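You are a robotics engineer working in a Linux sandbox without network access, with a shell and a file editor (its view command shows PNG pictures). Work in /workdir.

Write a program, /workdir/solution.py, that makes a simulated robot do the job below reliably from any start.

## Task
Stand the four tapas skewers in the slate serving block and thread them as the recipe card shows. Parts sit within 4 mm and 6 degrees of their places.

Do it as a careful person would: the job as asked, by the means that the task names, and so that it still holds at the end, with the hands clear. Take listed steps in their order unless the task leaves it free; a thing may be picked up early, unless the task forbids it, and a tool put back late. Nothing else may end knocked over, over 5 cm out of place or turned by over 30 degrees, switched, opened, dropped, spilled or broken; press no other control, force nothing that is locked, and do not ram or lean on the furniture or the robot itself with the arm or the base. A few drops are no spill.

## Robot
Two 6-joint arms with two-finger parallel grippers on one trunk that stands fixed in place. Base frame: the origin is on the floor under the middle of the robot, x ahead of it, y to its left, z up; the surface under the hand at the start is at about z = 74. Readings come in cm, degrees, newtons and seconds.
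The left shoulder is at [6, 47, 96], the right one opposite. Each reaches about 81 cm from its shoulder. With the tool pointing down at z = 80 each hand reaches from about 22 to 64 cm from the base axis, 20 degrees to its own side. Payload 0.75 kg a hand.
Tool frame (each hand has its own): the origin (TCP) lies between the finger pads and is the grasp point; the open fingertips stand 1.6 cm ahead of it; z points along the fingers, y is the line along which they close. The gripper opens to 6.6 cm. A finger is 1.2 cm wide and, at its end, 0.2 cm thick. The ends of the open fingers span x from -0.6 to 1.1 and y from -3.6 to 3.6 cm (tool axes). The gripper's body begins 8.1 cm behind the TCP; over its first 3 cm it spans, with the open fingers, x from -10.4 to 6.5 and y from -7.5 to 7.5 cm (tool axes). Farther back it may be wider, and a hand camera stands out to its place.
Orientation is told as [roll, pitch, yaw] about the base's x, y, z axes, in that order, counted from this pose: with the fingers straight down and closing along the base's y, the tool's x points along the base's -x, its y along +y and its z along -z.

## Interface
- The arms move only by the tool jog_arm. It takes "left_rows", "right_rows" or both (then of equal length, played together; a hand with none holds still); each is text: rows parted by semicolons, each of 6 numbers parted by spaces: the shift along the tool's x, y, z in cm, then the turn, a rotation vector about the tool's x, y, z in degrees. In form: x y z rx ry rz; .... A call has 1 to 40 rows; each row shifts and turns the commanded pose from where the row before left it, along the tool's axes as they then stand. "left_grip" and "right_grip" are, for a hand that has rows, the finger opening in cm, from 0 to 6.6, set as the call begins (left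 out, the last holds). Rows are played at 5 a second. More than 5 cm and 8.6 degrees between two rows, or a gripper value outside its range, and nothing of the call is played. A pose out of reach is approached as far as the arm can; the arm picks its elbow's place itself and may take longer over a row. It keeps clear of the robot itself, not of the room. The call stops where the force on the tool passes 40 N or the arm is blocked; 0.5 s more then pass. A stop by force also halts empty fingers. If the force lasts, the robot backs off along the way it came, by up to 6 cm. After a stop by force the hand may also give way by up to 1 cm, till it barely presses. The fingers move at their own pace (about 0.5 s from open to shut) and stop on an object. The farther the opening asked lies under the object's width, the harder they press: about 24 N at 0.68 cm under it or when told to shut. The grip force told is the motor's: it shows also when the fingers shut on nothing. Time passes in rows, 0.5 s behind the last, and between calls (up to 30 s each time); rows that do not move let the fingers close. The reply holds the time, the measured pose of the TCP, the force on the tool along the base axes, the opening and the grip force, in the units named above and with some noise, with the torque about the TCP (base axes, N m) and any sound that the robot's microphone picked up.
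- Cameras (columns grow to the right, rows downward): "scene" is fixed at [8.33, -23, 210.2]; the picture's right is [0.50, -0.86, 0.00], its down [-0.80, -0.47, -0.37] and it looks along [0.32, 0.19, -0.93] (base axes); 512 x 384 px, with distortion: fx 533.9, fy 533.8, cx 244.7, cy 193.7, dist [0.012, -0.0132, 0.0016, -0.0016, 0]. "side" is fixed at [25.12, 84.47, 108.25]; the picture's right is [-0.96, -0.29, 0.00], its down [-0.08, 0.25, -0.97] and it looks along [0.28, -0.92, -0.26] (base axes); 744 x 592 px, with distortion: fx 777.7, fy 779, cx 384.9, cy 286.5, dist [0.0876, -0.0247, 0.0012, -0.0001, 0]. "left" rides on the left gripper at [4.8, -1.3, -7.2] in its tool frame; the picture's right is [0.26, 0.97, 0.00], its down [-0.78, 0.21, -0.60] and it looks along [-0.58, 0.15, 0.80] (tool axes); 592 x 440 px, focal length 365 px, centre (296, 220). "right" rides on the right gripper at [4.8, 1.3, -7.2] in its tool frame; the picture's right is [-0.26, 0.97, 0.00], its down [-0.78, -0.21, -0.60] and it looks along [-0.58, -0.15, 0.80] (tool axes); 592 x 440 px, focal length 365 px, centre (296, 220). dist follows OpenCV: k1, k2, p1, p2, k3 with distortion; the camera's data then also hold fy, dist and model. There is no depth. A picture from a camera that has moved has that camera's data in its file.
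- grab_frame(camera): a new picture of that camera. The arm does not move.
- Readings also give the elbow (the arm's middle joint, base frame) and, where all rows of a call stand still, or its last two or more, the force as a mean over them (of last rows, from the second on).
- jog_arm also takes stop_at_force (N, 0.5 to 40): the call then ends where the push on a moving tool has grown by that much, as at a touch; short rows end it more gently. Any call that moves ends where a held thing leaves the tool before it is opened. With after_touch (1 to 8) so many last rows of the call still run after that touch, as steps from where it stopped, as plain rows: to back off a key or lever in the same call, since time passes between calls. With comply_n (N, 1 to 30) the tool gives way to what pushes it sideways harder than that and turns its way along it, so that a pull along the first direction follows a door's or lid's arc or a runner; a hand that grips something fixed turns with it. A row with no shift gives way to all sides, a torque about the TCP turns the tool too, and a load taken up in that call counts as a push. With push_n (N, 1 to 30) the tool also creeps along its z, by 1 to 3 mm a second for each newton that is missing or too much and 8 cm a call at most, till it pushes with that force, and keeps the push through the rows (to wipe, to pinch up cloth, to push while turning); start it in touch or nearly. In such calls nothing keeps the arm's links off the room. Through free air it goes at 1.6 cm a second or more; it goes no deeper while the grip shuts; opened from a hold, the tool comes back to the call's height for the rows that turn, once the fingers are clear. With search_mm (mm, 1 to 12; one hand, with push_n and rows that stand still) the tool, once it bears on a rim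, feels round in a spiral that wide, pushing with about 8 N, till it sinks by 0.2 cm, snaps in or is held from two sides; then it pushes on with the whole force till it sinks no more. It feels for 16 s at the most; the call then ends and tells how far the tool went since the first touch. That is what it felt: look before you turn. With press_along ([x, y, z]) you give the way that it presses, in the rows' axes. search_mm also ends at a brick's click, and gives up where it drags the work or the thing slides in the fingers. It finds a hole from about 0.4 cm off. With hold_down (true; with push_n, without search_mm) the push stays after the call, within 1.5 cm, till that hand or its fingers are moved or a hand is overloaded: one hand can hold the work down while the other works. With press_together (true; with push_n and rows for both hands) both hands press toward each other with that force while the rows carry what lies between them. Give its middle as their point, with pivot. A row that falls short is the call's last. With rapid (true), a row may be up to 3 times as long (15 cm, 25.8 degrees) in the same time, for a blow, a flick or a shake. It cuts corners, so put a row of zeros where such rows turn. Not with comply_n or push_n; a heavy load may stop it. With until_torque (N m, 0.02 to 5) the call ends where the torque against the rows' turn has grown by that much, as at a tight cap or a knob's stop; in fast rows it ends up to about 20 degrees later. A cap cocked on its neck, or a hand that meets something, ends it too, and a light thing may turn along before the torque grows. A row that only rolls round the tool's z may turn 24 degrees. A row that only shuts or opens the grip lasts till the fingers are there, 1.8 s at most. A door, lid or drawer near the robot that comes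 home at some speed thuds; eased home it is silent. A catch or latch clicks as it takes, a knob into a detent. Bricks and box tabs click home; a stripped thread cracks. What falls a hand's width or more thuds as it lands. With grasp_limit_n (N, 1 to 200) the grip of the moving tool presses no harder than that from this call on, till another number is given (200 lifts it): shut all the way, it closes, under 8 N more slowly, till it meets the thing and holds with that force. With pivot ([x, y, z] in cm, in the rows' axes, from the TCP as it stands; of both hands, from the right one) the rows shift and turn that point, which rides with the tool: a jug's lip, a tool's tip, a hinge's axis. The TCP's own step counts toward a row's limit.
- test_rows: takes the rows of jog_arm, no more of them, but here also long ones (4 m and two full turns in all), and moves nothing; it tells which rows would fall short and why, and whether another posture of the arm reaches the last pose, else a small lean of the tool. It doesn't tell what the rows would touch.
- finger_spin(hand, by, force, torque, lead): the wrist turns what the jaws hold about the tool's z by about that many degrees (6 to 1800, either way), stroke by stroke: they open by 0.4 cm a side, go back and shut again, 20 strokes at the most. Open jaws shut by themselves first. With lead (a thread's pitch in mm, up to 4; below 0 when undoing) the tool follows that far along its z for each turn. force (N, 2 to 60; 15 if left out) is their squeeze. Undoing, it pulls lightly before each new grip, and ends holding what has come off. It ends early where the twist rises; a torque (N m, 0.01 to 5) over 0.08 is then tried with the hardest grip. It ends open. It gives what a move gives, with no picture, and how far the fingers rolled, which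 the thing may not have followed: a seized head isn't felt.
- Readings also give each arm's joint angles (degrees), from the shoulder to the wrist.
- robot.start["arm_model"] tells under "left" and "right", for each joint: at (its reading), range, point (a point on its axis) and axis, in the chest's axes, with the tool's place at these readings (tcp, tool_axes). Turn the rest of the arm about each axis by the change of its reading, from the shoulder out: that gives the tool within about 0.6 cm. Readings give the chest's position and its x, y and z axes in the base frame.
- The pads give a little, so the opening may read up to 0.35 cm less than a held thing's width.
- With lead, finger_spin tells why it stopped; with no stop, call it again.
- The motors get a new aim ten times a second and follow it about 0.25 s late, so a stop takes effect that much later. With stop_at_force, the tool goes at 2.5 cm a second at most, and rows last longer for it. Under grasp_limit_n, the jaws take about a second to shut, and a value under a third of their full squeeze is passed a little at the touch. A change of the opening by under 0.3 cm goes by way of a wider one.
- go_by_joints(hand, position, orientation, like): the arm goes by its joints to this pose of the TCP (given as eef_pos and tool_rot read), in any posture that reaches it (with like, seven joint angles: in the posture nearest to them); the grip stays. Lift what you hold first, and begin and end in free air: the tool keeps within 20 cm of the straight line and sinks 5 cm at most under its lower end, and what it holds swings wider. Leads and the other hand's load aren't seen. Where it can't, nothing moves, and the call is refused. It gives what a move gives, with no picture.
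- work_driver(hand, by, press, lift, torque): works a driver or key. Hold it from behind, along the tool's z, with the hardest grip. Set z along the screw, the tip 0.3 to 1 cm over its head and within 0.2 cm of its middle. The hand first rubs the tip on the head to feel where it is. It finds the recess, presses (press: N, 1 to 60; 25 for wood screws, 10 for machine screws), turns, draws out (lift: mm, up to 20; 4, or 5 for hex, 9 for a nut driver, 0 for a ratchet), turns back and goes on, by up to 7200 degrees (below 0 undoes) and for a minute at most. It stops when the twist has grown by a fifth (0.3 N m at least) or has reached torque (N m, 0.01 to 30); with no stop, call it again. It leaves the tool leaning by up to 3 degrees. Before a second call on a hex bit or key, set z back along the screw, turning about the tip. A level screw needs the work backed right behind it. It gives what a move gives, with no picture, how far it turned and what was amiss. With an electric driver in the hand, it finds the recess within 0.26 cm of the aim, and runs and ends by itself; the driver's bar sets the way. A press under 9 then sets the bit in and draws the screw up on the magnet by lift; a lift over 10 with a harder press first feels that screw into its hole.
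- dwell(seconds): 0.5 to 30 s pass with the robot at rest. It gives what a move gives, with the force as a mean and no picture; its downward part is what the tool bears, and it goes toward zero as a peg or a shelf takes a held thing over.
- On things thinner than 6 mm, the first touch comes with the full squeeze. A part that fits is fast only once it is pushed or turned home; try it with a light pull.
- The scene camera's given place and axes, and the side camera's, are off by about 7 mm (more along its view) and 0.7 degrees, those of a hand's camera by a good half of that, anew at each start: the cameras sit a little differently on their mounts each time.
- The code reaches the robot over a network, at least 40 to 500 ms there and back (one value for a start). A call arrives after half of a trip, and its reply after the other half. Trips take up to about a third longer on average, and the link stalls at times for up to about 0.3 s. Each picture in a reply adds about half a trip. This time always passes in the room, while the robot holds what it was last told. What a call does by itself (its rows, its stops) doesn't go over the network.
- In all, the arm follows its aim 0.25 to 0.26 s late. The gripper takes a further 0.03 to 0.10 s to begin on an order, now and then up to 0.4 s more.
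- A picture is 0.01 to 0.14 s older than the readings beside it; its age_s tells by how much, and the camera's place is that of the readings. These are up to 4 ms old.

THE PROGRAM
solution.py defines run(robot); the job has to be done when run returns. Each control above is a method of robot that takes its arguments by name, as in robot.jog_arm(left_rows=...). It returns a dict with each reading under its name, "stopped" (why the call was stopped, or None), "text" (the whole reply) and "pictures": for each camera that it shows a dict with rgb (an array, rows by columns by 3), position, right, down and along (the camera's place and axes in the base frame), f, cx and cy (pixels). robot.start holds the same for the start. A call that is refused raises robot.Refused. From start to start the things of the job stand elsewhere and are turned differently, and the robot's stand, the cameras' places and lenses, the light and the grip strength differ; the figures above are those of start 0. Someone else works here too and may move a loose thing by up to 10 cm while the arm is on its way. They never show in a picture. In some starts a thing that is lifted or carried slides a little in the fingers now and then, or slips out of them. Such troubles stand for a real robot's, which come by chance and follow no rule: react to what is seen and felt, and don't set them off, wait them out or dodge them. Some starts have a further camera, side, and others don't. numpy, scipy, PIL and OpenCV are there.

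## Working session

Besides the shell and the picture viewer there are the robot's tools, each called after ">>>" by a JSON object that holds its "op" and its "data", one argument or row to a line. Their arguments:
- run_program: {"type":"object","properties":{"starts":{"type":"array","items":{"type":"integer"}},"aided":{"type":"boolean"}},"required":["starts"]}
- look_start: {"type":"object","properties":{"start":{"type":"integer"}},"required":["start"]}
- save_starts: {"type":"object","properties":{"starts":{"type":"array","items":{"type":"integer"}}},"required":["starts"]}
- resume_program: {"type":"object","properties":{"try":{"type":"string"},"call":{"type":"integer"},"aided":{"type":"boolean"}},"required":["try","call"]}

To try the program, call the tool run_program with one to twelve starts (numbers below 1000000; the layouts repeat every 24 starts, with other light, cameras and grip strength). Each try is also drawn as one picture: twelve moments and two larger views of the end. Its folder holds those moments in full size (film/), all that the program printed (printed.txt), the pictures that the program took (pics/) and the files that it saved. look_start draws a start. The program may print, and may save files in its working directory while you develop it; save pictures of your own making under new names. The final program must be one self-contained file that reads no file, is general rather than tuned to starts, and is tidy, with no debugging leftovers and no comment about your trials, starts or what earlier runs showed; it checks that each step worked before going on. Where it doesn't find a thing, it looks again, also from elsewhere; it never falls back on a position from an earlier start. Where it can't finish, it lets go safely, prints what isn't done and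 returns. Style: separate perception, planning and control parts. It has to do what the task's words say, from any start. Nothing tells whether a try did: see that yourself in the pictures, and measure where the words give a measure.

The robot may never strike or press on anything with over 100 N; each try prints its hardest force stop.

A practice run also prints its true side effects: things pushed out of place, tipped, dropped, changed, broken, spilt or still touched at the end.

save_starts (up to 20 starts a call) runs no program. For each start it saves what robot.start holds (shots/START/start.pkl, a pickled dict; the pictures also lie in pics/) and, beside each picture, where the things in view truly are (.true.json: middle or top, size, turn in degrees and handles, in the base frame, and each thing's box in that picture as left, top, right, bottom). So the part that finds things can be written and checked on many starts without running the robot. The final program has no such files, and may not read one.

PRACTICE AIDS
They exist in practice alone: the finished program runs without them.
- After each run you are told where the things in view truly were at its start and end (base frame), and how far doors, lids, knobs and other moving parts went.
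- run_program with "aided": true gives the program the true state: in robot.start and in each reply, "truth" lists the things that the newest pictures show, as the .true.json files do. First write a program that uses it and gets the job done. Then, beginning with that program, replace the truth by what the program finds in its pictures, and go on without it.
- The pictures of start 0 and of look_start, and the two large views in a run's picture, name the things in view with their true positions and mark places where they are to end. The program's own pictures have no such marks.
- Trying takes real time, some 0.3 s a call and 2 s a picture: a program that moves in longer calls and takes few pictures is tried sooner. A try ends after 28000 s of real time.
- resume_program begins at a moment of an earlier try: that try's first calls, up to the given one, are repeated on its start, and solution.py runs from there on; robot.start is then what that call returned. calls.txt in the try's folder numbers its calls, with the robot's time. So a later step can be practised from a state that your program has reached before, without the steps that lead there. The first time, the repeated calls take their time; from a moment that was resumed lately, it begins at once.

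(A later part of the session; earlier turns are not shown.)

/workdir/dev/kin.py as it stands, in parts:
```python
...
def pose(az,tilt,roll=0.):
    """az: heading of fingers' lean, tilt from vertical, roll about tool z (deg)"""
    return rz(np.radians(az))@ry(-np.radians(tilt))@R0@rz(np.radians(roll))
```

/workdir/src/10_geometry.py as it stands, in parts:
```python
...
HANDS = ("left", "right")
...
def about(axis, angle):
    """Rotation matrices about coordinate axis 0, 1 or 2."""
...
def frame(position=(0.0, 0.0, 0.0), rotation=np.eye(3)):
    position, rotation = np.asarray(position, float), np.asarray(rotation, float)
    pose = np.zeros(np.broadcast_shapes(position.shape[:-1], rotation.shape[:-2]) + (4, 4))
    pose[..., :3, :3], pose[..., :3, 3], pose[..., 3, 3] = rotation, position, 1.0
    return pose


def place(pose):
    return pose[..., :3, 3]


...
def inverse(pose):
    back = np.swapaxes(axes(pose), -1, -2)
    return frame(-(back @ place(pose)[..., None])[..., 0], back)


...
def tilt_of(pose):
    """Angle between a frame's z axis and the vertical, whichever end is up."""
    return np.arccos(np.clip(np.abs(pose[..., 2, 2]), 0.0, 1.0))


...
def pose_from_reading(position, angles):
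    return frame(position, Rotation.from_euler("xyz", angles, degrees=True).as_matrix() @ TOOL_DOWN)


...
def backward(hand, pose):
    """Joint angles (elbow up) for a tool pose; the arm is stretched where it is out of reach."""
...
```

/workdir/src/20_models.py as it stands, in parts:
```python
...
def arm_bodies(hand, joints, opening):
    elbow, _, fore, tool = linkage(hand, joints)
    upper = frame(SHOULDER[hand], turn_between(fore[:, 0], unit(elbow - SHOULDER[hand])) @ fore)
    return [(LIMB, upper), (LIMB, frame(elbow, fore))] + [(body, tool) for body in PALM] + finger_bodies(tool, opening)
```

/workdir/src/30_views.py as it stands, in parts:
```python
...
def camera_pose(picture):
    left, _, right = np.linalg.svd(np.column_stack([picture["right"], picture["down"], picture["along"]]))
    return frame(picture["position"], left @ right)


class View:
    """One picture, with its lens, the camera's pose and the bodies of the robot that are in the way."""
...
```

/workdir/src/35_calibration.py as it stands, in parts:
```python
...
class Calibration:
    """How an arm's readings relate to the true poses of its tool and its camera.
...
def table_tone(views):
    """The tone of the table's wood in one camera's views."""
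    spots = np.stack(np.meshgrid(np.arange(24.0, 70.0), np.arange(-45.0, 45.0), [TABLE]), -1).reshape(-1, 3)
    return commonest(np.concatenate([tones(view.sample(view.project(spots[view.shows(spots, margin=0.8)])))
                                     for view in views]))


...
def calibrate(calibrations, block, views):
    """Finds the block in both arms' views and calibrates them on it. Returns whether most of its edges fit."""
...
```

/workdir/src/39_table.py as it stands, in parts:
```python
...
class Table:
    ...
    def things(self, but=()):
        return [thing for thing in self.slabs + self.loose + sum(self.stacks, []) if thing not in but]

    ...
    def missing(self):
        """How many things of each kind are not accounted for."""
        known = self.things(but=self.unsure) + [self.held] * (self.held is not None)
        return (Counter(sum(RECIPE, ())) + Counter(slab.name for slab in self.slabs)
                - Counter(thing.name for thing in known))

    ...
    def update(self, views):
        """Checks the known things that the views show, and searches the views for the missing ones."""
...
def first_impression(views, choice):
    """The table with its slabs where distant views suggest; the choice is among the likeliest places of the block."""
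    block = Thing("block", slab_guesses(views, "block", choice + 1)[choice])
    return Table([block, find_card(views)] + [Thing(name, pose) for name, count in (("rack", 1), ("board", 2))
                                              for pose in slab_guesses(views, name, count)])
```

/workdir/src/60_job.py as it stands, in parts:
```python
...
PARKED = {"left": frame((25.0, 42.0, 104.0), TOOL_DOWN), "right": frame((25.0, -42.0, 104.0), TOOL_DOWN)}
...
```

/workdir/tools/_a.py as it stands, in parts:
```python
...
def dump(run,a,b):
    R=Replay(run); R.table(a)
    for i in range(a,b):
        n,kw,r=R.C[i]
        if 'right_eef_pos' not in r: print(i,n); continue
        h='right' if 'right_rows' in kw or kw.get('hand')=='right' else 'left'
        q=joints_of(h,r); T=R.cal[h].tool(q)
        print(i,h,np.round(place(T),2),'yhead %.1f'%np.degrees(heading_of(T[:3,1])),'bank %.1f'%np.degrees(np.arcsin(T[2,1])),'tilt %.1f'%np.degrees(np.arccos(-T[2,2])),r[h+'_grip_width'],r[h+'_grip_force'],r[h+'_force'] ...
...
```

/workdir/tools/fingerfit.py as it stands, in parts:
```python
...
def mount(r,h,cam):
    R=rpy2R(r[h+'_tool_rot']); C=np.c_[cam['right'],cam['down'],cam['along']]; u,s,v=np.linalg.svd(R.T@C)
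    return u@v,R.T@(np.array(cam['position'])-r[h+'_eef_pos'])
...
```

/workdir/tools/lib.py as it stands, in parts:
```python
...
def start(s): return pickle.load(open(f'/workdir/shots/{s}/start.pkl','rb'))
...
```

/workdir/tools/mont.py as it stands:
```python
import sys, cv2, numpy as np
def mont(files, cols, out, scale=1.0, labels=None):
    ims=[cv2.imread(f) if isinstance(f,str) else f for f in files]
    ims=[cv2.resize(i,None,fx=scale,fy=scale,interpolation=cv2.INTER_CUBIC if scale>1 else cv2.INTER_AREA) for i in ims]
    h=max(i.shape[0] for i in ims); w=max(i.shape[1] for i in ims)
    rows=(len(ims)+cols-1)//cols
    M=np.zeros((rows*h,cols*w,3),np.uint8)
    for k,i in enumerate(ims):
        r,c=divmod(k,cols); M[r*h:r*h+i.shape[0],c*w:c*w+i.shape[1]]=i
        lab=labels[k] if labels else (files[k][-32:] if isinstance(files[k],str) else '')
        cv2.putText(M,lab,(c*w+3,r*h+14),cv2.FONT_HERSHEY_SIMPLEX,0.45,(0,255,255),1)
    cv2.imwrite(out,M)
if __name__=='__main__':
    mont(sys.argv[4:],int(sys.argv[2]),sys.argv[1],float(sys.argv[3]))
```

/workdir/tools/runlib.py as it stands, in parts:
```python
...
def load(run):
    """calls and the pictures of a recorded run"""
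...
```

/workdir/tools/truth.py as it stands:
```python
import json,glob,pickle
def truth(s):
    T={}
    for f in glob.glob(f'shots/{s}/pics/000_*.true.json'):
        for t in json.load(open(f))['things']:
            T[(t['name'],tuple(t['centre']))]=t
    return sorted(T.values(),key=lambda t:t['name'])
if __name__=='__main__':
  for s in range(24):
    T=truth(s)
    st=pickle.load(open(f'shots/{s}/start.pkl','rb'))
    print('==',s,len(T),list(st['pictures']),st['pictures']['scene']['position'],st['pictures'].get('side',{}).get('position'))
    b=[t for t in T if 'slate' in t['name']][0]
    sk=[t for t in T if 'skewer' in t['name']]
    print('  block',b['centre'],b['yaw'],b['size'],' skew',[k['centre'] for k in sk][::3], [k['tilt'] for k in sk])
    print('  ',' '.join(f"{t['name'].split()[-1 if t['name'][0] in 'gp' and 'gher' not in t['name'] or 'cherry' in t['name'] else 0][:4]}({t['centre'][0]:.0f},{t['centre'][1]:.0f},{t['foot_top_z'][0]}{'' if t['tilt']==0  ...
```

View /workdir/runs/036_start132005/film.png

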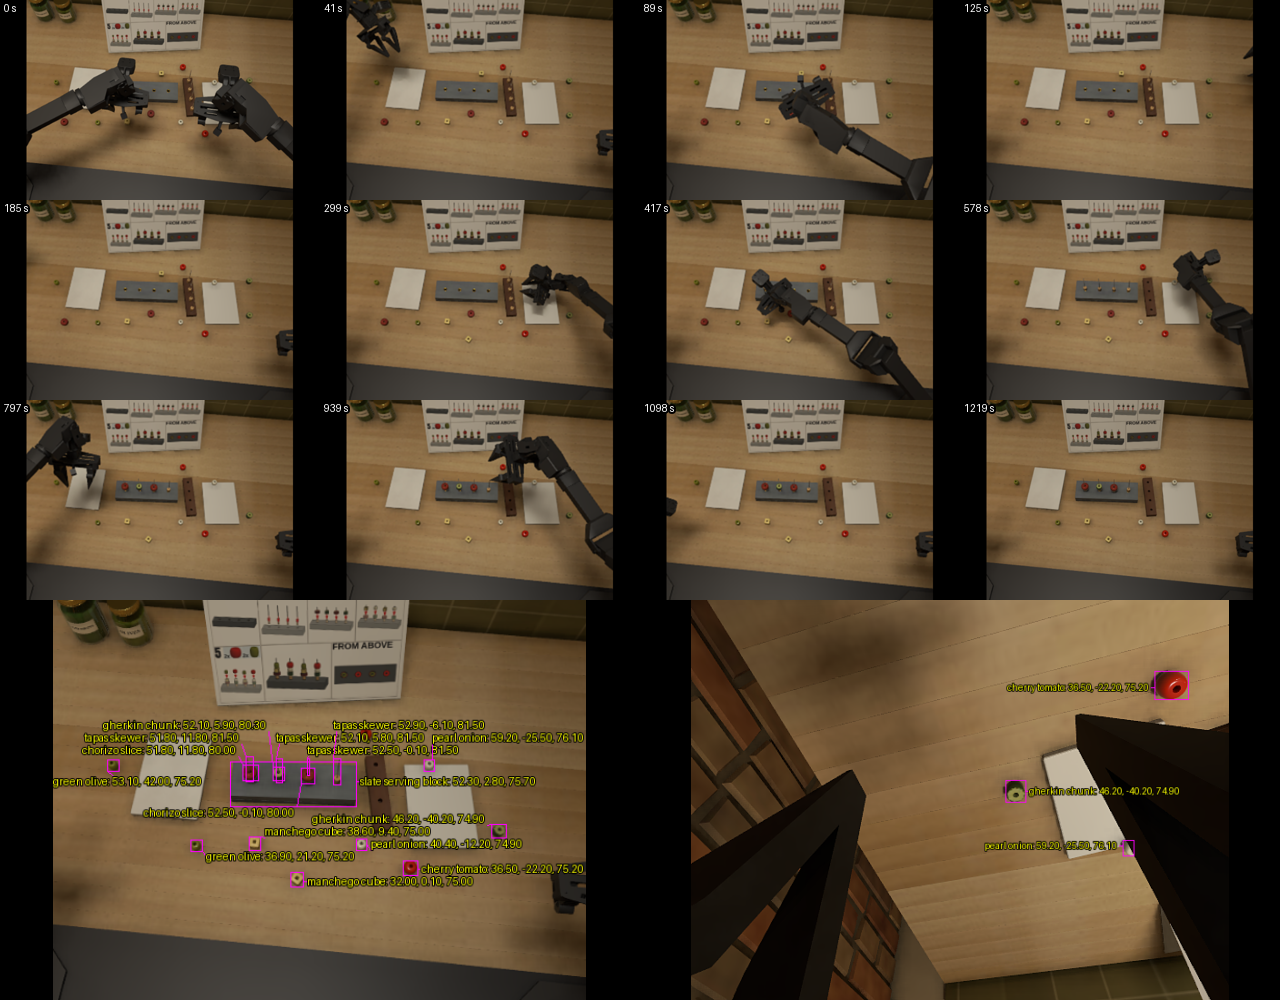

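```bash
cd /workdir; cat src/38_finding.py
```

```text
# =============================================================================
# Perception: finding things on the table
# =============================================================================

CELL = 0.5
GRID = np.stack(np.meshgrid(np.arange(16.0, 92.0, CELL), np.arange(-76.0, 70.0, CELL), [0.0], indexing="ij"), -1)[:, :, 0]
CERTAIN, SURE, PLAIN, LIKELY, SLAB_EDGES = 0.85, 0.78, 0.68, 0.55, 0.55


def on_worktop(spots, margin=0.0):
    return np.all(np.abs(spots[..., :2] - [49.6, -6.0]) < np.subtract([32.4, 66.0], margin), -1)


def mosaic(views, heights, measure, bodies=()):
    """Maps of the table at given heights: the mean of some measures over the views that show a cell."""
    points = (GRID + np.multiply.outer(heights, UP)).reshape(-1, 3)
    total, maps = np.zeros(len(points)), 0.0
    for view in views:
        seen = view.shows(points, bodies, 0.3)
        sight = place(view.pose) - points[seen]
        weight = sight[:, 2] ** 2 / np.sum(sight * sight, 1)
        values = np.array(measure(view, view.project(points[seen])))
        maps = maps + np.zeros((len(values), len(points)))
        total[seen] += weight
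        maps[:, seen] += weight * values
    return (maps / (total + 0.1)).reshape((-1,) + GRID.shape[:2]).astype(np.float32)


def colours(*names):
    def measure(view, pixels):
        tone = view.tone(pixels)
        return [likeness(tone, name) for name in names]
    return measure


def dark_spots(view, pixels):
    """A measure that shows pale things on a pale board by their bore or their shade."""
    light, strength = tones(view.rgb)[..., 0], []
    for width in (3.0, 8.0):
        smooth = cv2.GaussianBlur(light, (0, 0), width)
        xx, xy, yy = (cv2.Sobel(smooth, -1, 2 - k, k, scale=0.25) for k in range(3))
        strength.append(width**2 * (0.5 * (xx + yy) - np.hypot(0.5 * (xx - yy), xy)))
    return [np.clip(view.sample(pixels, cv2.dilate(np.max(strength, 0), np.ones((7, 7)))) / 0.1, 0.0, 1.0)]


def peaks(merit, count, apart):
    """The highest spots of a map, or of a stack of maps, some way apart: layer, place and merit of each."""
    merit, found = merit.reshape((-1,) + GRID.shape[:2]).copy(), []
    for _ in range(count):
        layer, row, column = np.unravel_index(merit.argmax(), merit.shape)
        found.append((layer, GRID[row, column], merit.max()))
        merit[:, np.linalg.norm(GRID - GRID[row, column], axis=-1) < apart] = -1.0
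    return found


def slab_guesses(views, name, count, bodies=()):
    """The likeliest poses of a flat-topped thing, or of the card by its foot."""
    half = SHAPES[name].half
    height, middle = half[2], np.zeros(3)
    yaws = np.radians(np.arange(0.0, 180.0, 4.0))
    if name == "card":
        height, middle, half, yaws = 0.0, np.array([2.0, 0.0, 0.0]), np.array([2.0, half[1]]), yaws / 2 - np.pi / 4
    colour, wood = mosaic(views, TABLE + height, colours(name, "wood"), bodies)
    steps = np.arange(-50, 51) * CELL
    offsets = np.stack(np.meshgrid(steps, steps, [0.0], indexing="ij"), -1)[:, :, 0]
    merits = []
    for yaw in yaws:
        local = offsets @ about(2, yaw) - middle
        beyond = (np.abs(local[..., :2]) - half[:2]).max(-1)
        inside, around = beyond < -0.3, (beyond > 0.3) & (beyond < 2.5) & ((name != "card") | (local[..., 0] < 0))
        inside, around = np.float32(inside / inside.sum()), np.float32(around / around.sum())
        standing_out = cv2.filter2D(colour, -1, inside - around, borderType=cv2.BORDER_CONSTANT)
        on_wood = cv2.filter2D(wood, -1, around, borderType=cv2.BORDER_CONSTANT)
        merits.append(standing_out * np.minimum(1.0, 0.1 + 1.5 * on_wood))
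    return [frame(spot + TABLE * UP, about(2, yaws[layer])) for layer, spot, _ in peaks(np.array(merits), count, 10.0)]


def bodies_of(things):
    return [body for thing in things for body in thing.bodies()]


def near(thing, spot, distance):
    """Whether a thing is within a distance of a spot, seen from above."""
    return np.linalg.norm((place(thing.pose) - spot)[:2]) < distance


def best_views(views, thing, bodies, count=4):
    """The views that show most of a thing and from nearest, taken from places apart."""
    points = carry(thing.pose, thing.shape.skin[::len(thing.shape.skin) // 24 + 1])
    merits = np.array([view.shows(points, bodies, -0.2).mean() for view in views])
    merits = (merits > 0.15) * merits**2 * [min(view.scale(points.mean(0)), 25.0) for view in views]
    sights, chosen = unit([place(view.pose) - points.mean(0) for view in views]), []
    while len(chosen) < count and merits.max() > 0.0:
        chosen.append(merits.argmax())
        merits *= np.minimum(1.0, 0.4 + 1.5 * np.linalg.norm(sights - sights[chosen[-1]], axis=1))
        merits[chosen] = 0.0
    return [views[index] for index in chosen]


def covered(spots, things, names, margin):
    """Whether spots lie within a margin of things of some kinds, seen from above; all behind the card counts."""
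    within = np.zeros(spots.shape[:-1], bool)
    for thing in (thing for thing in things if thing.name in names):
        x, y, _ = np.moveaxis((spots - place(thing.pose)) * [1.0, 1.0, 0.0], -1, 0)
        if thing.name in SLABS:
            x, y, _ = np.moveaxis(carry(inverse(thing.pose), spots), -1, 0)
        along = x > -margin if thing.name == "card" else np.abs(x) < thing.shape.half[0] + margin
        within |= along & (np.abs(y) < thing.shape.half[1] + margin)
    return within


def support(spots, slabs):
    """The height of what lies under spots."""
    return TABLE + np.max([SHAPES[name].half[2] * covered(spots, slabs, (name,), 0.0)
                           for name in ("block", "rack", "board")], 0)


def above_ground(points, slabs):
    """How far points are from the table and from what stands on it; negative inside."""
    return np.min([points[..., 2] - TABLE] + [slab.shape.parts[0].distance(carry(inverse(slab.pose), points))
                                             for slab in slabs], 0)


def resting(thing, slabs):
    """A thing like another, but raised or lowered until it touches what lies under it."""
    return Thing(thing.name, shifted(thing.pose, -above_ground(carry(thing.pose, thing.shape.points), slabs).min() * UP))


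def postures(name):
    """The ways in which a piece can come to rest: on an end, on its side or leaning."""
    standing = about(2, np.radians(np.arange(0.0, 90.0, 15.0 if name == "manchego" else 90.0)))
    lying = about(2, np.radians(np.arange(0.0, 180.0, 15.0))) @ about(1, np.pi / 2)
    return standing, lying, about(2, np.radians(np.arange(0.0, 360.0, 30.0))) @ about(1, np.pi / 4)


def bore_shown(piece, views, bodies):
    """From -1 to 1: whether the piece's bore is dark in the views that should show it."""
    evidence = 0.0
    for view in views:
        sight = place(inverse(piece.pose) @ view.pose)
        end = np.sign(sight[2]) * piece.shape.half[2]
        points = carry(piece.pose, np.concatenate([ring(0.12, end, 4), ring(0.62, end, 8)]))
        if abs(unit(sight)[2]) > 0.4 and view.shows(points, bodies).all():
            light = view.tone(view.project(points))[:, 0]
            evidence += np.clip((np.median(light[4:]) - light[:4].mean()) / 0.15 - 1.0, -1.0, 1.0)
    return evidence / max(len(views), 1)


Find = namedtuple("Find", "merit thing")


def merit_of(find):
    return find.merit


def judge(name, found, views, bodies, slabs, known=False):
    """How credible a fit is, by its edges, its colour and its bore, and by whether it rests on something.

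    Glare or deep shade may hide the colour of a thing that is already known to be there.
    """
    thing = Thing(name, found.pose)
    at_rest = resting(thing, slabs)
    merit = found.edges + (0.12 * bore_shown(thing, views, bodies) if name in PIECES else 0.0)
    if name == "skewer":
        merit = 0.47 * (merit + np.mean([agreement(Thing("handle", thing.pose), view, bodies) for view in views]))
    merit *= min(1.0, 0.7 * known + found.colour / 0.25) * np.exp(-excess(gap(thing.pose, at_rest.pose)[0] - 0.35, 0.5))
    return Find(0.0 if covered(place(found.pose)[None], slabs, ("card",), 0.5)[0] else merit, at_rest)


def identify(name, spot, views, things, known=False):
    """The best find of a piece that lies near a spot, in whichever posture.

    A round piece looks much alike in each posture, so the first fit serves them all; a slice is sought anew in each.
    """
    slabs = [thing for thing in things if thing.name in SLABS]
    piece = Thing(name, frame(spot + (support(spot[None], slabs)[0] + 1.0 - spot[2]) * UP))
    views = best_views(views, piece, bodies_of(things), 5)
    if len(views) < 2 - known:
        return Find(0.0, piece)
    bodies = bodies_of([thing for thing in things if near(thing, spot, thing.shape.extent + 5.0)])
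    first = fit(piece, views, leeway(0.0, 30.0, 1.0, 0.5), 1.5, bodies, reaches=(0.4, 0.25))
    best = judge(name, first, views, bodies, slabs, known)
    anew = name == "chorizo"
    for rotations, tilt in zip(postures(name), (2.0, 10.0, 15.0)):
        guesses = [Thing(name, pose) for pose in frame(place(first.pose), rotations)]
        trials = [fit(resting(guess, slabs) if anew else guess, views, leeway(tilt, 10.0, 0.5, 0.5), 1.0 * anew, bodies,
                      reaches=(0.4, 0.25, 0.14, 0.08)) for guess in guesses]
        best = max([best] + [judge(name, trial, views, bodies, slabs, known) for trial in trials], key=merit_of)
        promise = max(trial.edges * min(1.0, trial.colour / 0.25) for trial in trials)
        if best.merit > SURE or promise < 0.25 and not anew:
            break
    return best


def piece_spots(views, things, name):
    """Spots where a piece of a kind may lie, the likeliest first."""
    slabs = [thing for thing in things if thing.name in SLABS]
    heights, bodies = support(GRID, slabs), bodies_of(things)
    colour = mosaic(views, heights + 1.3, colours(name), bodies)[0]
    maps = [cv2.GaussianBlur(colour, (0, 0), 1.2) - cv2.GaussianBlur(colour, (0, 0), 5.0)]
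    if name == "onion":
        pale = covered(GRID, slabs, ("card",), 3.0) | covered(GRID, slabs, ("board",), 1.0)
        dark = cv2.GaussianBlur(mosaic(views, heights + 1.8, dark_spots, bodies)[0], (0, 0), 0.7)
        maps = [maps[0] * ~pale, 0.6 * dark * cv2.dilate(colour, np.ones((3, 3)))]
    ground = on_worktop(GRID) & ~covered(GRID, slabs, ("card", "rack"), 0.3) & ~covered(GRID, things, PIECES + ("skewer",), 0.5)
    found = [peak for merit in maps for peak in peaks(merit * ground, 16, 2.0)]
    return [spot for _, spot, merit in sorted(found, key=lambda peak: -peak[2]) if merit > 0.08]


def overlap(one, other):
    """Whether two finds are of one and the same thing."""
    beads = [carry(thing.pose, thing.shape.beads[:, :3]) for thing in (one, other)]
    return np.median(KDTree(beads[0]).query(beads[1])[0]) < (0.8 if one.name == "skewer" else 1.5)


def distinct(finds, missing, least):
    """The best finds that have a least merit, no two at one place and no more of a kind than are missing."""
    things = []
    for merit, thing in sorted(finds, key=merit_of, reverse=True):
        if (merit > least and sum(other.name == thing.name for other in things) < missing[thing.name]
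                and not any(overlap(other, thing) for other in things)):
            things.append(thing)
    return things


def find_pieces(views, things, missing):
    """Pieces that are not among the known things; missing tells how many of each kind."""
    finds = []
    for name in sorted((name for name in PIECES if missing[name] > 0), key=lambda name: name == "onion"):
        for spot in piece_spots(views, things + distinct(finds, missing, SURE), name):
            sure = distinct(finds, missing, SURE)
            if sum(piece.name == name for piece in sure) >= missing[name]:
                break
            if not any(near(piece, spot, 1.5) for piece in sure):
                finds.append(identify(name, spot, views, things + sure))
    return distinct([find for find in finds if not any(
        near(thing, place(find.thing.pose), 1.2) for thing in things if thing.name in PIECES)], missing, LIKELY)


def share_in_sight(thing, views):
    points = carry(thing.pose, thing.shape.skin)
    return np.any([view.shows(points) for view in views], 0).mean()


def fit_slab(slab, views, bodies):
    return fit(slab, best_views(views, slab, bodies, 6), leeway(0.0, 4.0, 1.5, 0.0), 2.0, bodies,
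               reaches=(1.0, 0.5, 0.25, 0.1))


def find_card(views):
    """The card, at that one of its likely places where its whole outline and its colour fit best."""
    fits = [fit_slab(Thing("card", pose), views, ()) for pose in slab_guesses(views, "card", 6)]
    return Thing("card", max(fits, key=lambda found: found.edges * found.colour).pose)


def thin_lines(view, bodies):
    """The sight lines to both ends of each thin line that a view shows beside some bodies."""
    ground = cv2.medianBlur(view.rgb, 11).astype(np.float32)
    standing_out = np.linalg.norm((view.rgb - ground) @ OPPONENTS, axis=-1) > 0.15 * (0.5 * ground.max(-1) + 15.0)
    ends = cv2.HoughLinesP(np.uint8(standing_out), 1.0, np.radians(1.0), 20, minLineLength=25, maxLineGap=3)
    ends = np.reshape([] if ends is None else ends, (-1, 2, 2))
    rays = unit(np.dstack([(ends - view.centre) / view.focal, np.ones(ends.shape[:2])])) @ axes(view.pose).T
    far = place(view.pose) + 90.0 * np.linspace(rays[:, 0], rays[:, 1], 16, axis=1)
    return rays[np.mean(view.shows(far, bodies, 0.3) * view.thin_line(view.project(far)), 1) > 0.4]


def triangulate(eye, rays, other_eye, other_rays):
    """The stretches in space that a line from one eye can have in common with a line from another."""
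    planes = unit(np.cross(other_rays[:, 0], other_rays[:, 1]))
    slopes = np.einsum("aei,bi->abe", rays, planes)
    depths = (planes @ (other_eye - eye))[:, None] / np.where(np.abs(slopes) < 0.15, np.inf, slopes)
    line, other = np.nonzero(np.all((depths > 8.0) & (depths < 60.0), -1))
    ends = eye + depths[line, other, :, None] * rays[line]
    points = np.linspace(ends[:, 0], ends[:, 1], 16, axis=1)
    sides = np.cross(other_rays[other], planes[other, None]) * [[-1.0], [1.0]]
    common = np.all(np.einsum("npi,nei->npe", points - other_eye, sides) > 0.0, -1)
    first, last, rows = common.argmax(1), 15 - common[:, ::-1].argmax(1), np.arange(len(points))
    return np.stack([points[rows, first], points[rows, last]], 1)[common.sum(1) > 5]


def shaft_shown(ends, views, bodies):
    """From 0 to 1 for pairs of ends: whether some views show a thin line all the way between them."""
    points = np.linspace(ends[:, 0], ends[:, 1], 12, axis=1)
    lengths, (seen, shown) = np.linalg.norm(ends[:, 1] - ends[:, 0], axis=1), np.zeros((2, len(ends), 12))
    for view in views:
        pixels = view.project(points)
        stretch = np.linalg.norm(pixels[:, -1] - pixels[:, 0], axis=1) / lengths
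        weights = view.shows(points, bodies, 0.05) * np.minimum(1.0, stretch[:, None] / 9.0) ** 2
        some = weights.any(1)
        seen += weights
        shown[some] += weights[some] * view.thin_line(pixels[some])
    return np.mean(shown / (seen + 0.2), 1)


def shaft_guesses(views, things, count):
    """The middles and directions of the likeliest shafts anywhere on the table, at whichever slant."""
    slabs = [thing for thing in things if thing.name in SLABS]
    bodies = bodies_of([thing for thing in things if thing.name == "card" or thing not in slabs])
    lines = [(place(view.pose), thin_lines(view, bodies)) for view in views]
    ends = np.concatenate([np.zeros((0, 2, 3))] + [triangulate(*one, *other) for one, other in itertools.combinations(lines, 2)])
    lengths, heights = np.linalg.norm(ends[:, 1] - ends[:, 0], axis=1), above_ground(ends, slabs)
    keep = ((lengths > 2.5) & (lengths < 13.0) & (heights.min(1) > 0.0) & (heights.min(1) < 5.0) & (heights.mean(1) > 0.3)
            & on_worktop(ends, (2.0, 12.0)).all(1) & ~covered(ends, slabs, ("card",), 0.0).any(1))
    ends, lengths = ends[keep], lengths[keep]
    merits = shaft_shown(ends, views, bodies_of(things)) * np.minimum(1.0, 0.6 + lengths / 15.0)
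    guesses = []
    while len(guesses) < count and merits.max(initial=0.0) > 0.4:
        middle, way = ends[merits.argmax()].mean(0), unit(np.subtract(*ends[merits.argmax()]))
        guesses.append((middle, way * np.sign(way[2])))
        merits[np.linalg.norm(np.cross(ends - middle, way), axis=2).max(1) < 0.8] = 0.0
    return guesses


def skewer_along(middle, way, views, things):
    """The best find of a skewer whose shaft runs through a point, in a direction or against it."""
    slabs, bodies = [thing for thing in things if thing.name in SLABS], bodies_of(things)
    finds = []
    for pointing, height in itertools.product((way, UP if way[2] > 0.9 else -way), np.arange(2.0, 7.7, 0.8)):
        skewer = Thing("skewer", frame(middle, turn_between(UP, pointing)) @ frame(-height * UP))
        chosen = best_views(views, skewer, bodies)
        if len(chosen) > 1:
            found = fit(skewer, chosen, leeway(6.0, 6.0, 0.4, 0.4), 0.4, bodies, pivot=frame(middle),
                        reaches=(0.4, 0.25, 0.14, 0.08))
            finds.append(judge("skewer", found, chosen, bodies, slabs))
    return max(finds, key=merit_of, default=Find(0.0, None))


def find_skewers(views, things, missing):
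    """Skewers that are not among the known things: in the rack, or else wherever they have fallen."""
    rack, finds = next(thing for thing in things if thing.name == "rack"), []
    for along in RACK_HOLES if missing["skewer"] else ():
        skewer = Thing("skewer", rack.pose @ frame((along, 0.0, COLLAR_IN_RACK)))
        if not any(thing.name == "skewer" and near(thing, place(skewer.pose), 1.5) for thing in things):
            finds.append(fit_seated(skewer, best_views(views, skewer, bodies_of(things)), bodies_of(things)))
    racked = distinct(finds, missing, LIKELY)
    if len(racked) < missing["skewer"]:
        finds = [skewer_along(*guess, views, things + racked) for guess in shaft_guesses(views, things + racked, 10)]
        racked += distinct(finds, missing - Counter(skewer=len(racked)), LIKELY)
    return racked
```

>>> {"op": "save_starts", "data": {
  "starts": [132005]
}}

```text
shots/132005: start.pkl, pics/000_scene.true.json, pics/000_right.true.json, pics/000_left.true.json, pics/000_side.true.json
```

```bash
cd /workdir; ls runs/036_start132005/pics | grep png | tr '\n' ' ' | sed 's/.png//g'; cat src/35_calibration.py; sed -n 1,90p src/30_views.py
```

```text
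000_left 000_right 000_scene 000_side 006_scene 009_left 011_left 014_left 017_left 019_left 022_left 026_left 029_left 034_right 036_right 039_right 041_right 044_right 048_right 051_right 053_right 056_right 058_right 061_right 063_right 066_right 068_right 070_right 073_right 076_right 080_right 084_left 086_left 089_left 091_left 094_left 096_left 099_left 103_right 105_right 107_right 110_right 114_right 117_right 123_right 126_right 128_right 130_right 132_right 137_right 139_right 141_right 143_right 155_right 158_right 160_right 168_right 174_right 177_right 179_right 181_right 183_right 187_right 190_right 192_right 194_right 200_right 206_right 208_right 210_right 212_right 215_right 219_right 221_right 223_right 225_right 233_right 238_right 240_right 242_right 245_right 247_right 251_right 253_right 255_right 257_right 270_right 275_right 277_right 280_right 282_right 284_right 288_right 290_right 292_right 294_right 307_right 309_right 311_right 319_right 328_right 330_right 332_right 334_right 336_right 341_right 343_right 345_right 347_right 353_right 362_right 365_left 367_left 369_left 371_left 375_left 378_left 380_left 382_left 389_left 397_left 400_left 402_left 404_left 406_left 408_left 410_left 412_left 414_left 416_left 419_left 421_left 424_right 426_right 428_right 430_right 432_right 434_right 437_right 439_right 441_right 444_right 446_right 448_right 450_right 452_right 455_right 457_right 459_right 461_right 463_right 465_right 467_right 469_right 471_right 473_right 475_right 479_right 482_left 484_left 486_left 488_left 490_left 492_left 495_left 497_left 499_left 501_left 503_left 505_left 507_left 509_left 511_left 513_left 516_left 518_left 520_left 522_left 524_left 527_right 529_right 531_right 533_right 535_right 537_right 540_right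 542_right 544_right 547_right 549_right 551_right 553_right 555_right 

# =============================================================================
# Perception: where the tools and their cameras truly are
# =============================================================================

class Calibration:
    """How an arm's readings relate to the true poses of its tool and its camera.

    The errors are six joint offsets, the give of four joints under the arm's weight, a shift of the
    shoulder, and a turn and a shift of the camera on its mount.
    """

    SPREAD = np.concatenate([np.radians([0.8] * 3 + [2.5] * 3 + [0.6] * 4), [0.3] * 3,
                             np.radians([0.35] * 3), [0.25, 0.25, 0.7]])
    MOUNT = slice(13, 19)

    def __init__(self, hand, nominal_mount, lens):
        self.hand, self.nominal_mount, self.lens = hand, nominal_mount, lens
        self.errors = np.zeros(len(self.SPREAD))
        self.wood = np.zeros(3, np.float32)

    def deflection(self, joints, errors):
        give = np.zeros(errors.shape[:-1] + (6,))
        give[..., 1:5] = errors[..., 6:10]
        return errors[..., :6] + give * gravity_load(self.hand, joints)

    def tool(self, joints, errors=None):
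        errors = self.errors if errors is None else errors
        return shifted(forward(self.hand, joints + self.deflection(joints, errors)), errors[..., 10:13])

    def mount(self, errors=None):
        return self.nominal_mount @ nudge((self.errors if errors is None else errors)[..., self.MOUNT])

    def joints_for(self, tool):
        """The joint readings at which the tool truly has a pose."""
        true = backward(self.hand, shifted(tool, -self.errors[10:13]))
        return true - self.deflection(true - self.errors[:6], self.errors)

    def span(self, tool):
        """How far the wrist is from the shoulder at a tool pose."""
        return np.linalg.norm(wrist_offset(self.hand, shifted(tool, -self.errors[10:13])), axis=-1)

    def view(self, picture, joints, opening):
        view = View(picture)
        view.joints, view.opening = joints, opening
        return self.situate(view)

    def situate(self, view):
        """Puts a view of this hand's camera where it truly was."""
        view.tool, view.wood = self.tool(view.joints), self.wood
        view.pose, view.screens = view.tool @ self.mount(), finger_bodies(view.tool, view.opening)
        return view


def table_tone(views):
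    """The tone of the table's wood in one camera's views."""
    spots = np.stack(np.meshgrid(np.arange(24.0, 70.0), np.arange(-45.0, 45.0), [TABLE]), -1).reshape(-1, 3)
    return commonest(np.concatenate([tones(view.sample(view.project(spots[view.shows(spots, margin=0.8)])))
                                     for view in views]))


def sight_fingers(calibration, views):
    """Finds the fingers' outline, which stays put while the table moves behind it, and fits the mount to it."""
    view = views[0]
    steady = np.percentile([other.rgb[..., 0] for other in views], 75, axis=0).astype(np.float32)
    stretches = [(np.linspace(start, end, count), np.tile(np.subtract(end, start), (count, 1)),
                  np.tile(outward, (count, 1))) for start, end, outward, count in FINGER_OUTLINE]
    points, tangents, outward = (np.concatenate(column) for column in zip(*stretches))
    fingers = finger_frames(view.opening)
    points = np.concatenate([carry(finger, points) for finger in fingers])
    tangents, outward = (np.concatenate([ways @ axes(finger) for finger in fingers]) for ways in (tangents, outward))
    errors, sighting = np.zeros(6), None
    for reach in (45, 25, 10, 5, 3):
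        seen_from = inverse(calibration.nominal_mount @ nudge(errors))
        local = carry(seen_from, points)
        across = np.cross(tangents @ axes(seen_from).T, local)
        normals = unit(across[:, :2] * np.sign(np.sum(across * (outward @ axes(seen_from).T), 1))[:, None])
        offsets = np.arange(-reach - 2.0, reach + 2.1, 0.25)
        pixels = view.pixels(local)[:, None] + offsets[:, None] * normals[:, None]
        profile = view.sample(pixels, steady)
        rise = (profile[:, 8:] - profile[:, :-8]) * (profile[:, :-8] < 0.6 * np.median(steady[:120]))
        rise = cv2.GaussianBlur(rise * view.within(pixels[:, 4:-4]), (9, 1), 2.0)
        found = pixels[np.arange(len(points)), rise.argmax(1) + 4]
        sighting = Sighting(points, found, normals, 1.0 * (rise.max(1) > 12.0))
        errors = settle(lambda trial: misses(view, inverse(calibration.nominal_mount @ nudge(trial)), sighting),
                        errors, Calibration.SPREAD[Calibration.MOUNT], 0.2 * sighting.weights, max(0.5, reach / 6), 6)
    calibration.errors[Calibration.MOUNT] = errors
    return sighting


def flat_nudge(values):
    """The frame for a shift along the table and a turn about the vertical."""
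    return frame(values * [1.0, 1.0, 0.0], about(2, values[..., 2]))


def adjust(calibrations, block, views, fingers, sightings, softness):
    """Fits the arms' errors and the block's pose to the sightings of the block and of the fingers."""
    count, origin = len(Calibration.SPREAD), block.pose

    def residuals(trial):
        pose, rows = origin @ flat_nudge(trial[:, :3]), []
        for number, hand in enumerate(HANDS):
            errors = trial[:, 3 + number * count:][:, :count]
            mount = calibrations[hand].mount(errors)
            rows.append(misses(views[hand][0], inverse(mount), fingers[hand]))
            for view, sighting in sightings[hand]:
                camera = calibrations[hand].tool(view.joints, errors) @ mount
                rows.append(misses(view, inverse(camera) @ pose, sighting))
        return np.concatenate(rows, -1)

    weights = np.concatenate([part for hand in HANDS for part in
                              [3.0 * fingers[hand].weights] + [sighting.weights for _, sighting in sightings[hand]]])
    start = np.concatenate([np.zeros(3)] + [calibrations[hand].errors for hand in HANDS])
    spread = np.concatenate([[3.0, 3.0, 0.1], Calibration.SPREAD, Calibration.SPREAD])
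    values = settle(residuals, start, spread, 0.1 * weights, softness, 5)
    block.pose = origin @ flat_nudge(values[:3])
    for number, hand in enumerate(HANDS):
        calibrations[hand].errors = values[3 + number * count:][:count]
        for view in views[hand]:
            calibrations[hand].situate(view)


def calibrate(calibrations, block, views):
    """Finds the block in both arms' views and calibrates them on it. Returns whether most of its edges fit."""
    fingers = {}
    for hand in HANDS:
        calibrations[hand].errors[:] = 0.0
        calibrations[hand].wood = table_tone(views[hand])
        fingers[hand] = sight_fingers(calibrations[hand], views[hand])
        for view in views[hand]:
            calibrations[hand].situate(view)
    block.pose = slab_guesses(views["left"] + views["right"], "block", 1)[0]
    for search, reach in ((70, 12), (30, 8), (0, 6), (0, 3), (0, 2)):
        sightings = {hand: [] for hand in HANDS}
        for hand, view in ((hand, view) for hand in HANDS for view in views[hand]):
            lines = outline(block.shape, block.pose, view)
            if len(lines.points) > 30:
                shift = best_shift(view, block, lines, search) if search else (0.0, 0.0)
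                sightings[hand].append((view, sight_edges(view, lines, reach, shift)))
        adjust(calibrations, block, views, fingers, sightings, reach / 4)
    return all(np.median([agreement(block, view) for view in views[hand]]) > 0.7 for hand in HANDS)


# =============================================================================
# Perception: pictures, colours and edges
# =============================================================================

# Each colour is a stroke in the plane of log(red / green) and log(green / blue), counted from the
# table's wood: its two ends, its width, and the range of log brightness.
COLOURS = {"wood": ((-0.04, -0.05), (0.05, 0.1), 0.04, (-1.4, 0.5)),
           "block": ((-0.22, -0.37), (-0.04, -0.14), 0.06, (-1.8, 0.05)),
           "rack": ((0.15, -0.2), (0.35, 0.0), 0.08, (-2.0, -0.45)),
           "board": ((-0.2, -0.3), (-0.1, -0.15), 0.06, (-0.3, 0.9)),
           "card": ((-0.2, -0.3), (-0.08, -0.15), 0.06, (-0.2, 0.9)),
           "skewer": ((0.0, 0.0), (0.12, 0.2), 0.08, (-1.4, 0.6)),
           "onion": ((-0.2, -0.3), (-0.06, -0.06), 0.05, (-1.0, 0.9)),
           "manchego": ((-0.11, 0.05), (0.04, 0.45), 0.05, (-1.2, 0.8)),
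           "olive": ((-0.2, 0.25), (-0.13, 0.8), 0.06, (-1.7, 0.5)),
           "gherkin": ((-0.22, 0.05), (-0.36, 0.45), 0.07, (-2.2, 0.6)),
           "chorizo": ((0.4, -0.22), (0.9, 0.05), 0.12, (-2.6, -0.1)),
           "tomato": ((0.95, -0.05), (1.35, 0.5), 0.14, (-2.6, -0.1))}
TONES = np.array([[0.0, 1.0, 0.0], [1.0, -1.0, 1.0], [0.0, 0.0, -1.0]], np.float32)
OPPONENTS = np.array([[0.35, 1.0, 0.7], [0.5, -1.0, 0.7], [0.15, 0.0, -1.4]], np.float32)


def tones(rgb):
    """Log brightness, log(red / green) and log(green / blue)."""
    return np.log(np.asarray(rgb, np.float32) + 6.0) @ TONES


def likeness(tone, name):
    """From 0 to 1: how well tones, counted from the wood's, fit a thing's colour."""
    start, end, width, (darkest, brightest) = COLOURS[name]
    stroke = np.subtract(end, start, dtype=np.float32)
    hue = tone[..., 1:] - np.float32(start)
    hue = hue - np.clip(hue @ stroke / (stroke @ stroke), 0.0, 1.0)[..., None] * stroke
    light = tone[..., 0] - np.clip(tone[..., 0], darkest, brightest)
    return np.exp(-0.5 * (np.sum(hue * hue, -1) / width**2 + (light / 0.15) ** 2))


def commonest(tone):
    """The tone that most of the given ones gather round."""
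    centre = np.median(tone, axis=0)
    for width in (0.15, 0.1, 0.07, 0.05):
        distance = np.linalg.norm(tone[:, 1:] - centre[1:], axis=1)
        centre = np.median(tone[distance <= max(width, np.percentile(distance, 10))], axis=0)
    return centre


def camera_pose(picture):
    left, _, right = np.linalg.svd(np.column_stack([picture["right"], picture["down"], picture["along"]]))
    return frame(picture["position"], left @ right)


class View:
    """One picture, with its lens, the camera's pose and the bodies of the robot that are in the way."""

    def __init__(self, picture):
        self.rgb = cv2.GaussianBlur(np.ascontiguousarray(picture["rgb"]), (0, 0), 0.6)
        self.size = np.array(self.rgb.shape[1::-1])
        self.focal = np.array([picture["f"], picture.get("fy", picture["f"])])
        self.centre = np.array([picture["cx"], picture["cy"]]) - 0.5
        self.radial = picture.get("dist", (0.0, 0.0))[:2]
        self.pose = camera_pose(picture)
        self.wood = np.zeros(3, np.float32)
        self.screens = []
        self.joints = self.tool = self.opening = None

    def pixels(self, local):
        """Pixels of points in the camera's frame."""
        flat = np.clip(local[..., :2] / np.maximum(local[..., 2:], 1e-3), -3.0, 3.0)
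        away = np.minimum(np.sum(flat * flat, -1, keepdims=True), 1.0)
        pixels = flat * (1.0 + self.radial[0] * away + self.radial[1] * away**2) * self.focal + self.centre
        return np.where(local[..., 2:] > 1.0, pixels, -1000.0)

    def project(self, points):
        return self.pixels((points - place(self.pose)) @ axes(self.pose))

    def scale(self, point):
        """Pixels to the centimetre at a point."""
        return self.focal[0] / max(2.0, (point - place(self.pose)) @ self.pose[:3, 2])

    def within(self, pixels, border=3.0):
        return np.all((pixels > border) & (pixels < self.size - 1 - border), -1)

    def shows(self, points, bodies=(), margin=0.15):
        """Whether points are in the picture, with neither the robot nor the given bodies before them."""
        seen = self.within(self.project(points))
        for group, beyond in ((self.screens, abs(margin)), (bodies, margin)):
            for body, pose in group:
                if seen.any():
```

```bash
cd /workdir; cat > tools/cleanlib.py <<'E'
from runlib import *
class Clean:
    """a run of the clean build, from its saved pictures"""
    def __init__(s,run,st=None):
        s.run='/workdir/runs/'+run; st=start(0 if st is None else st)
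        s.files={int(f.split('/')[-1].split('_')[0]):f for f in glob.glob(s.run+'/pics/*.png') if '/000_' not in f}
        s.mount={h:inverse(pose_from_reading(st[h+'_eef_pos'],st[h+'_tool_rot']))@camera_pose(st['pictures'][h]) for h in HANDS}
        s.cal={h:Calibration(h,s.mount[h],View(s.pic(s.run+f'/pics/000_{h}.png'))) for h in HANDS}
    def pic(s,f): return dict(json.load(open(f[:-3]+'json')),rgb=cv2.imread(f)[...,::-1])
    def cam(s,k): return s.files[k][:-4].split('_')[-1]
    def keys(s,a,b): return sorted(k for k in s.files if a<=k<=b)
    def view(s,k):
        h=s.cam(k); p=s.pic(s.files[k])
        if h=='scene':
            v=View(p); v.screens=[x for h in HANDS for x in arm_bodies(h,backward(h,PARKED[h]),6.6)]; v.wood=table_tone([v]); return v
        v=s.cal[h].view(p,backward(h,camera_pose(p)@inverse(s.mount[h])),6.6); v.k=k; v.hand=h
        o=[x for x in HANDS if x!=h][0]; v.screens+=arm_bodies(o,backward(o,PARKED[o]),6.6)
        return v
    def views(s,a,b): return [s.view(k) for k in s.keys(a,b)]
    def set_up(s):
        K=s.keys(0,9999); t=first_impression([s.view(K[0])],0); V=[s.view(k) for k in K[1:17]]
        print('calibrated',calibrate(s.cal,t.block,{h:[v for v in V if v.hand==h] for h in HANDS}))
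        if t.block.pose[1,0]>0: t.block.pose=t.block.pose@frame(rotation=about(2,np.pi))
        return t,V
def tell(t):
    for x in t.things(): print('  ',x.name,place(x.pose).round(1),'tilt %.0f'%np.degrees(tilt_of(x.pose)),'unsure'*(x in t.unsure))
    print('missing',t.missing())
E
cat > tools/_b.py <<'E'
from cleanlib import *
import lib
R=Clean('036_start132005',132005)
t,V=R.set_up()
V+=R.views(56,99)
_id=lib.identify
def ident(name,spot,views,things,known=False):
    f=_id(name,spot,views,things,known); print('identify',name,spot[:2],known,'%.2f'%f.merit,place(f.thing.pose).round(1),'tilt %.0f'%np.degrees(tilt_of(f.thing.pose))); return f
lib.identify=ident
t.update(V); tell(t)
pickle.dump((t,R.cal),open('/tmp/t132005.pkl','wb'))
E
time ./py tools/_b.py
```

```text
calibrated True
identify chorizo [36. 35.] False 0.96 [36.1 34.8 74.7] tilt 1
identify chorizo [42.5  0. ] False 0.96 [43.   0.1 74.7] tilt 0
identify gherkin [ 62. -41.] False 0.85 [ 62.  -41.   74.9] tilt 0
identify gherkin [ 46. -40.] False 0.61 [ 46.1 -40.4  74.9] tilt 1
identify manchego [62.  -2.5] False 0.91 [61.8 -2.7 75. ] tilt 1
identify manchego [38.5  9.5] False 0.96 [38.6  9.2 75. ] tilt 1
identify olive [37. 21.] False 0.91 [36.9 21.1 75.2] tilt 0
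identify olive [53.5 42. ] False 0.94 [53.2 41.8 75.2] tilt 0
identify tomato [ 66. -12.] False 0.76 [ 65.9 -11.9  75.2] tilt 1
identify tomato [ 36.5 -22. ] False 0.80 [ 36.4 -22.3  75.2] tilt 1
identify tomato [ 36.5 -24. ] False 0.21 [ 36.4 -22.6  75.2] tilt 0
identify onion [ 40.  -12.5] False 0.79 [ 40.2 -12.3  75. ] tilt 3
identify onion [ 59.5 -25.5] False 0.90 [ 59.1 -25.7  76.2] tilt 1
   block [52.3  2.7 74. ] tilt 0 
   card [73.6  1.3 74. ] tilt 0 
   rack [ 51.8 -15.4  74. ] tilt 0 
   board [52.1 28.8 74. ] tilt 0 
   board [ 50.7 -28.4  74. ] tilt 0 
   skewer [ 45.6 -16.4  77.9] tilt 0 
   skewer [ 49.8 -15.8  77.9] tilt 0 
   skewer [ 58.1 -14.5  77.9] tilt 0 
   skewer [ 54.  -15.1  77.9] tilt 0 
   manchego [38.6  9.2 75. ] tilt 1 
   chorizo [36.1 34.8 74.7] tilt 1 
   chorizo [43.   0.1 74.7] tilt 0 
   olive [53.2 41.8 75.2] tilt 0 
   manchego [61.8 -2.7 75. ] tilt 1 
   olive [36.9 21.1 75.2] tilt 0 
   onion [ 59.1 -25.7  76.2] tilt 1 
   gherkin [ 62.  -41.   74.9] tilt 0 
   tomato [ 36.4 -22.3  75.2] tilt 1 
   onion [ 40.2 -12.3  75. ] tilt 3 
   tomato [ 65.9 -11.9  75.2] tilt 1 
   gherkin [ 46.1 -40.4  74.9] tilt 1 
missing Counter()
real	0m30.810s
user	0m29.513s
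sys	0m1.072s
```

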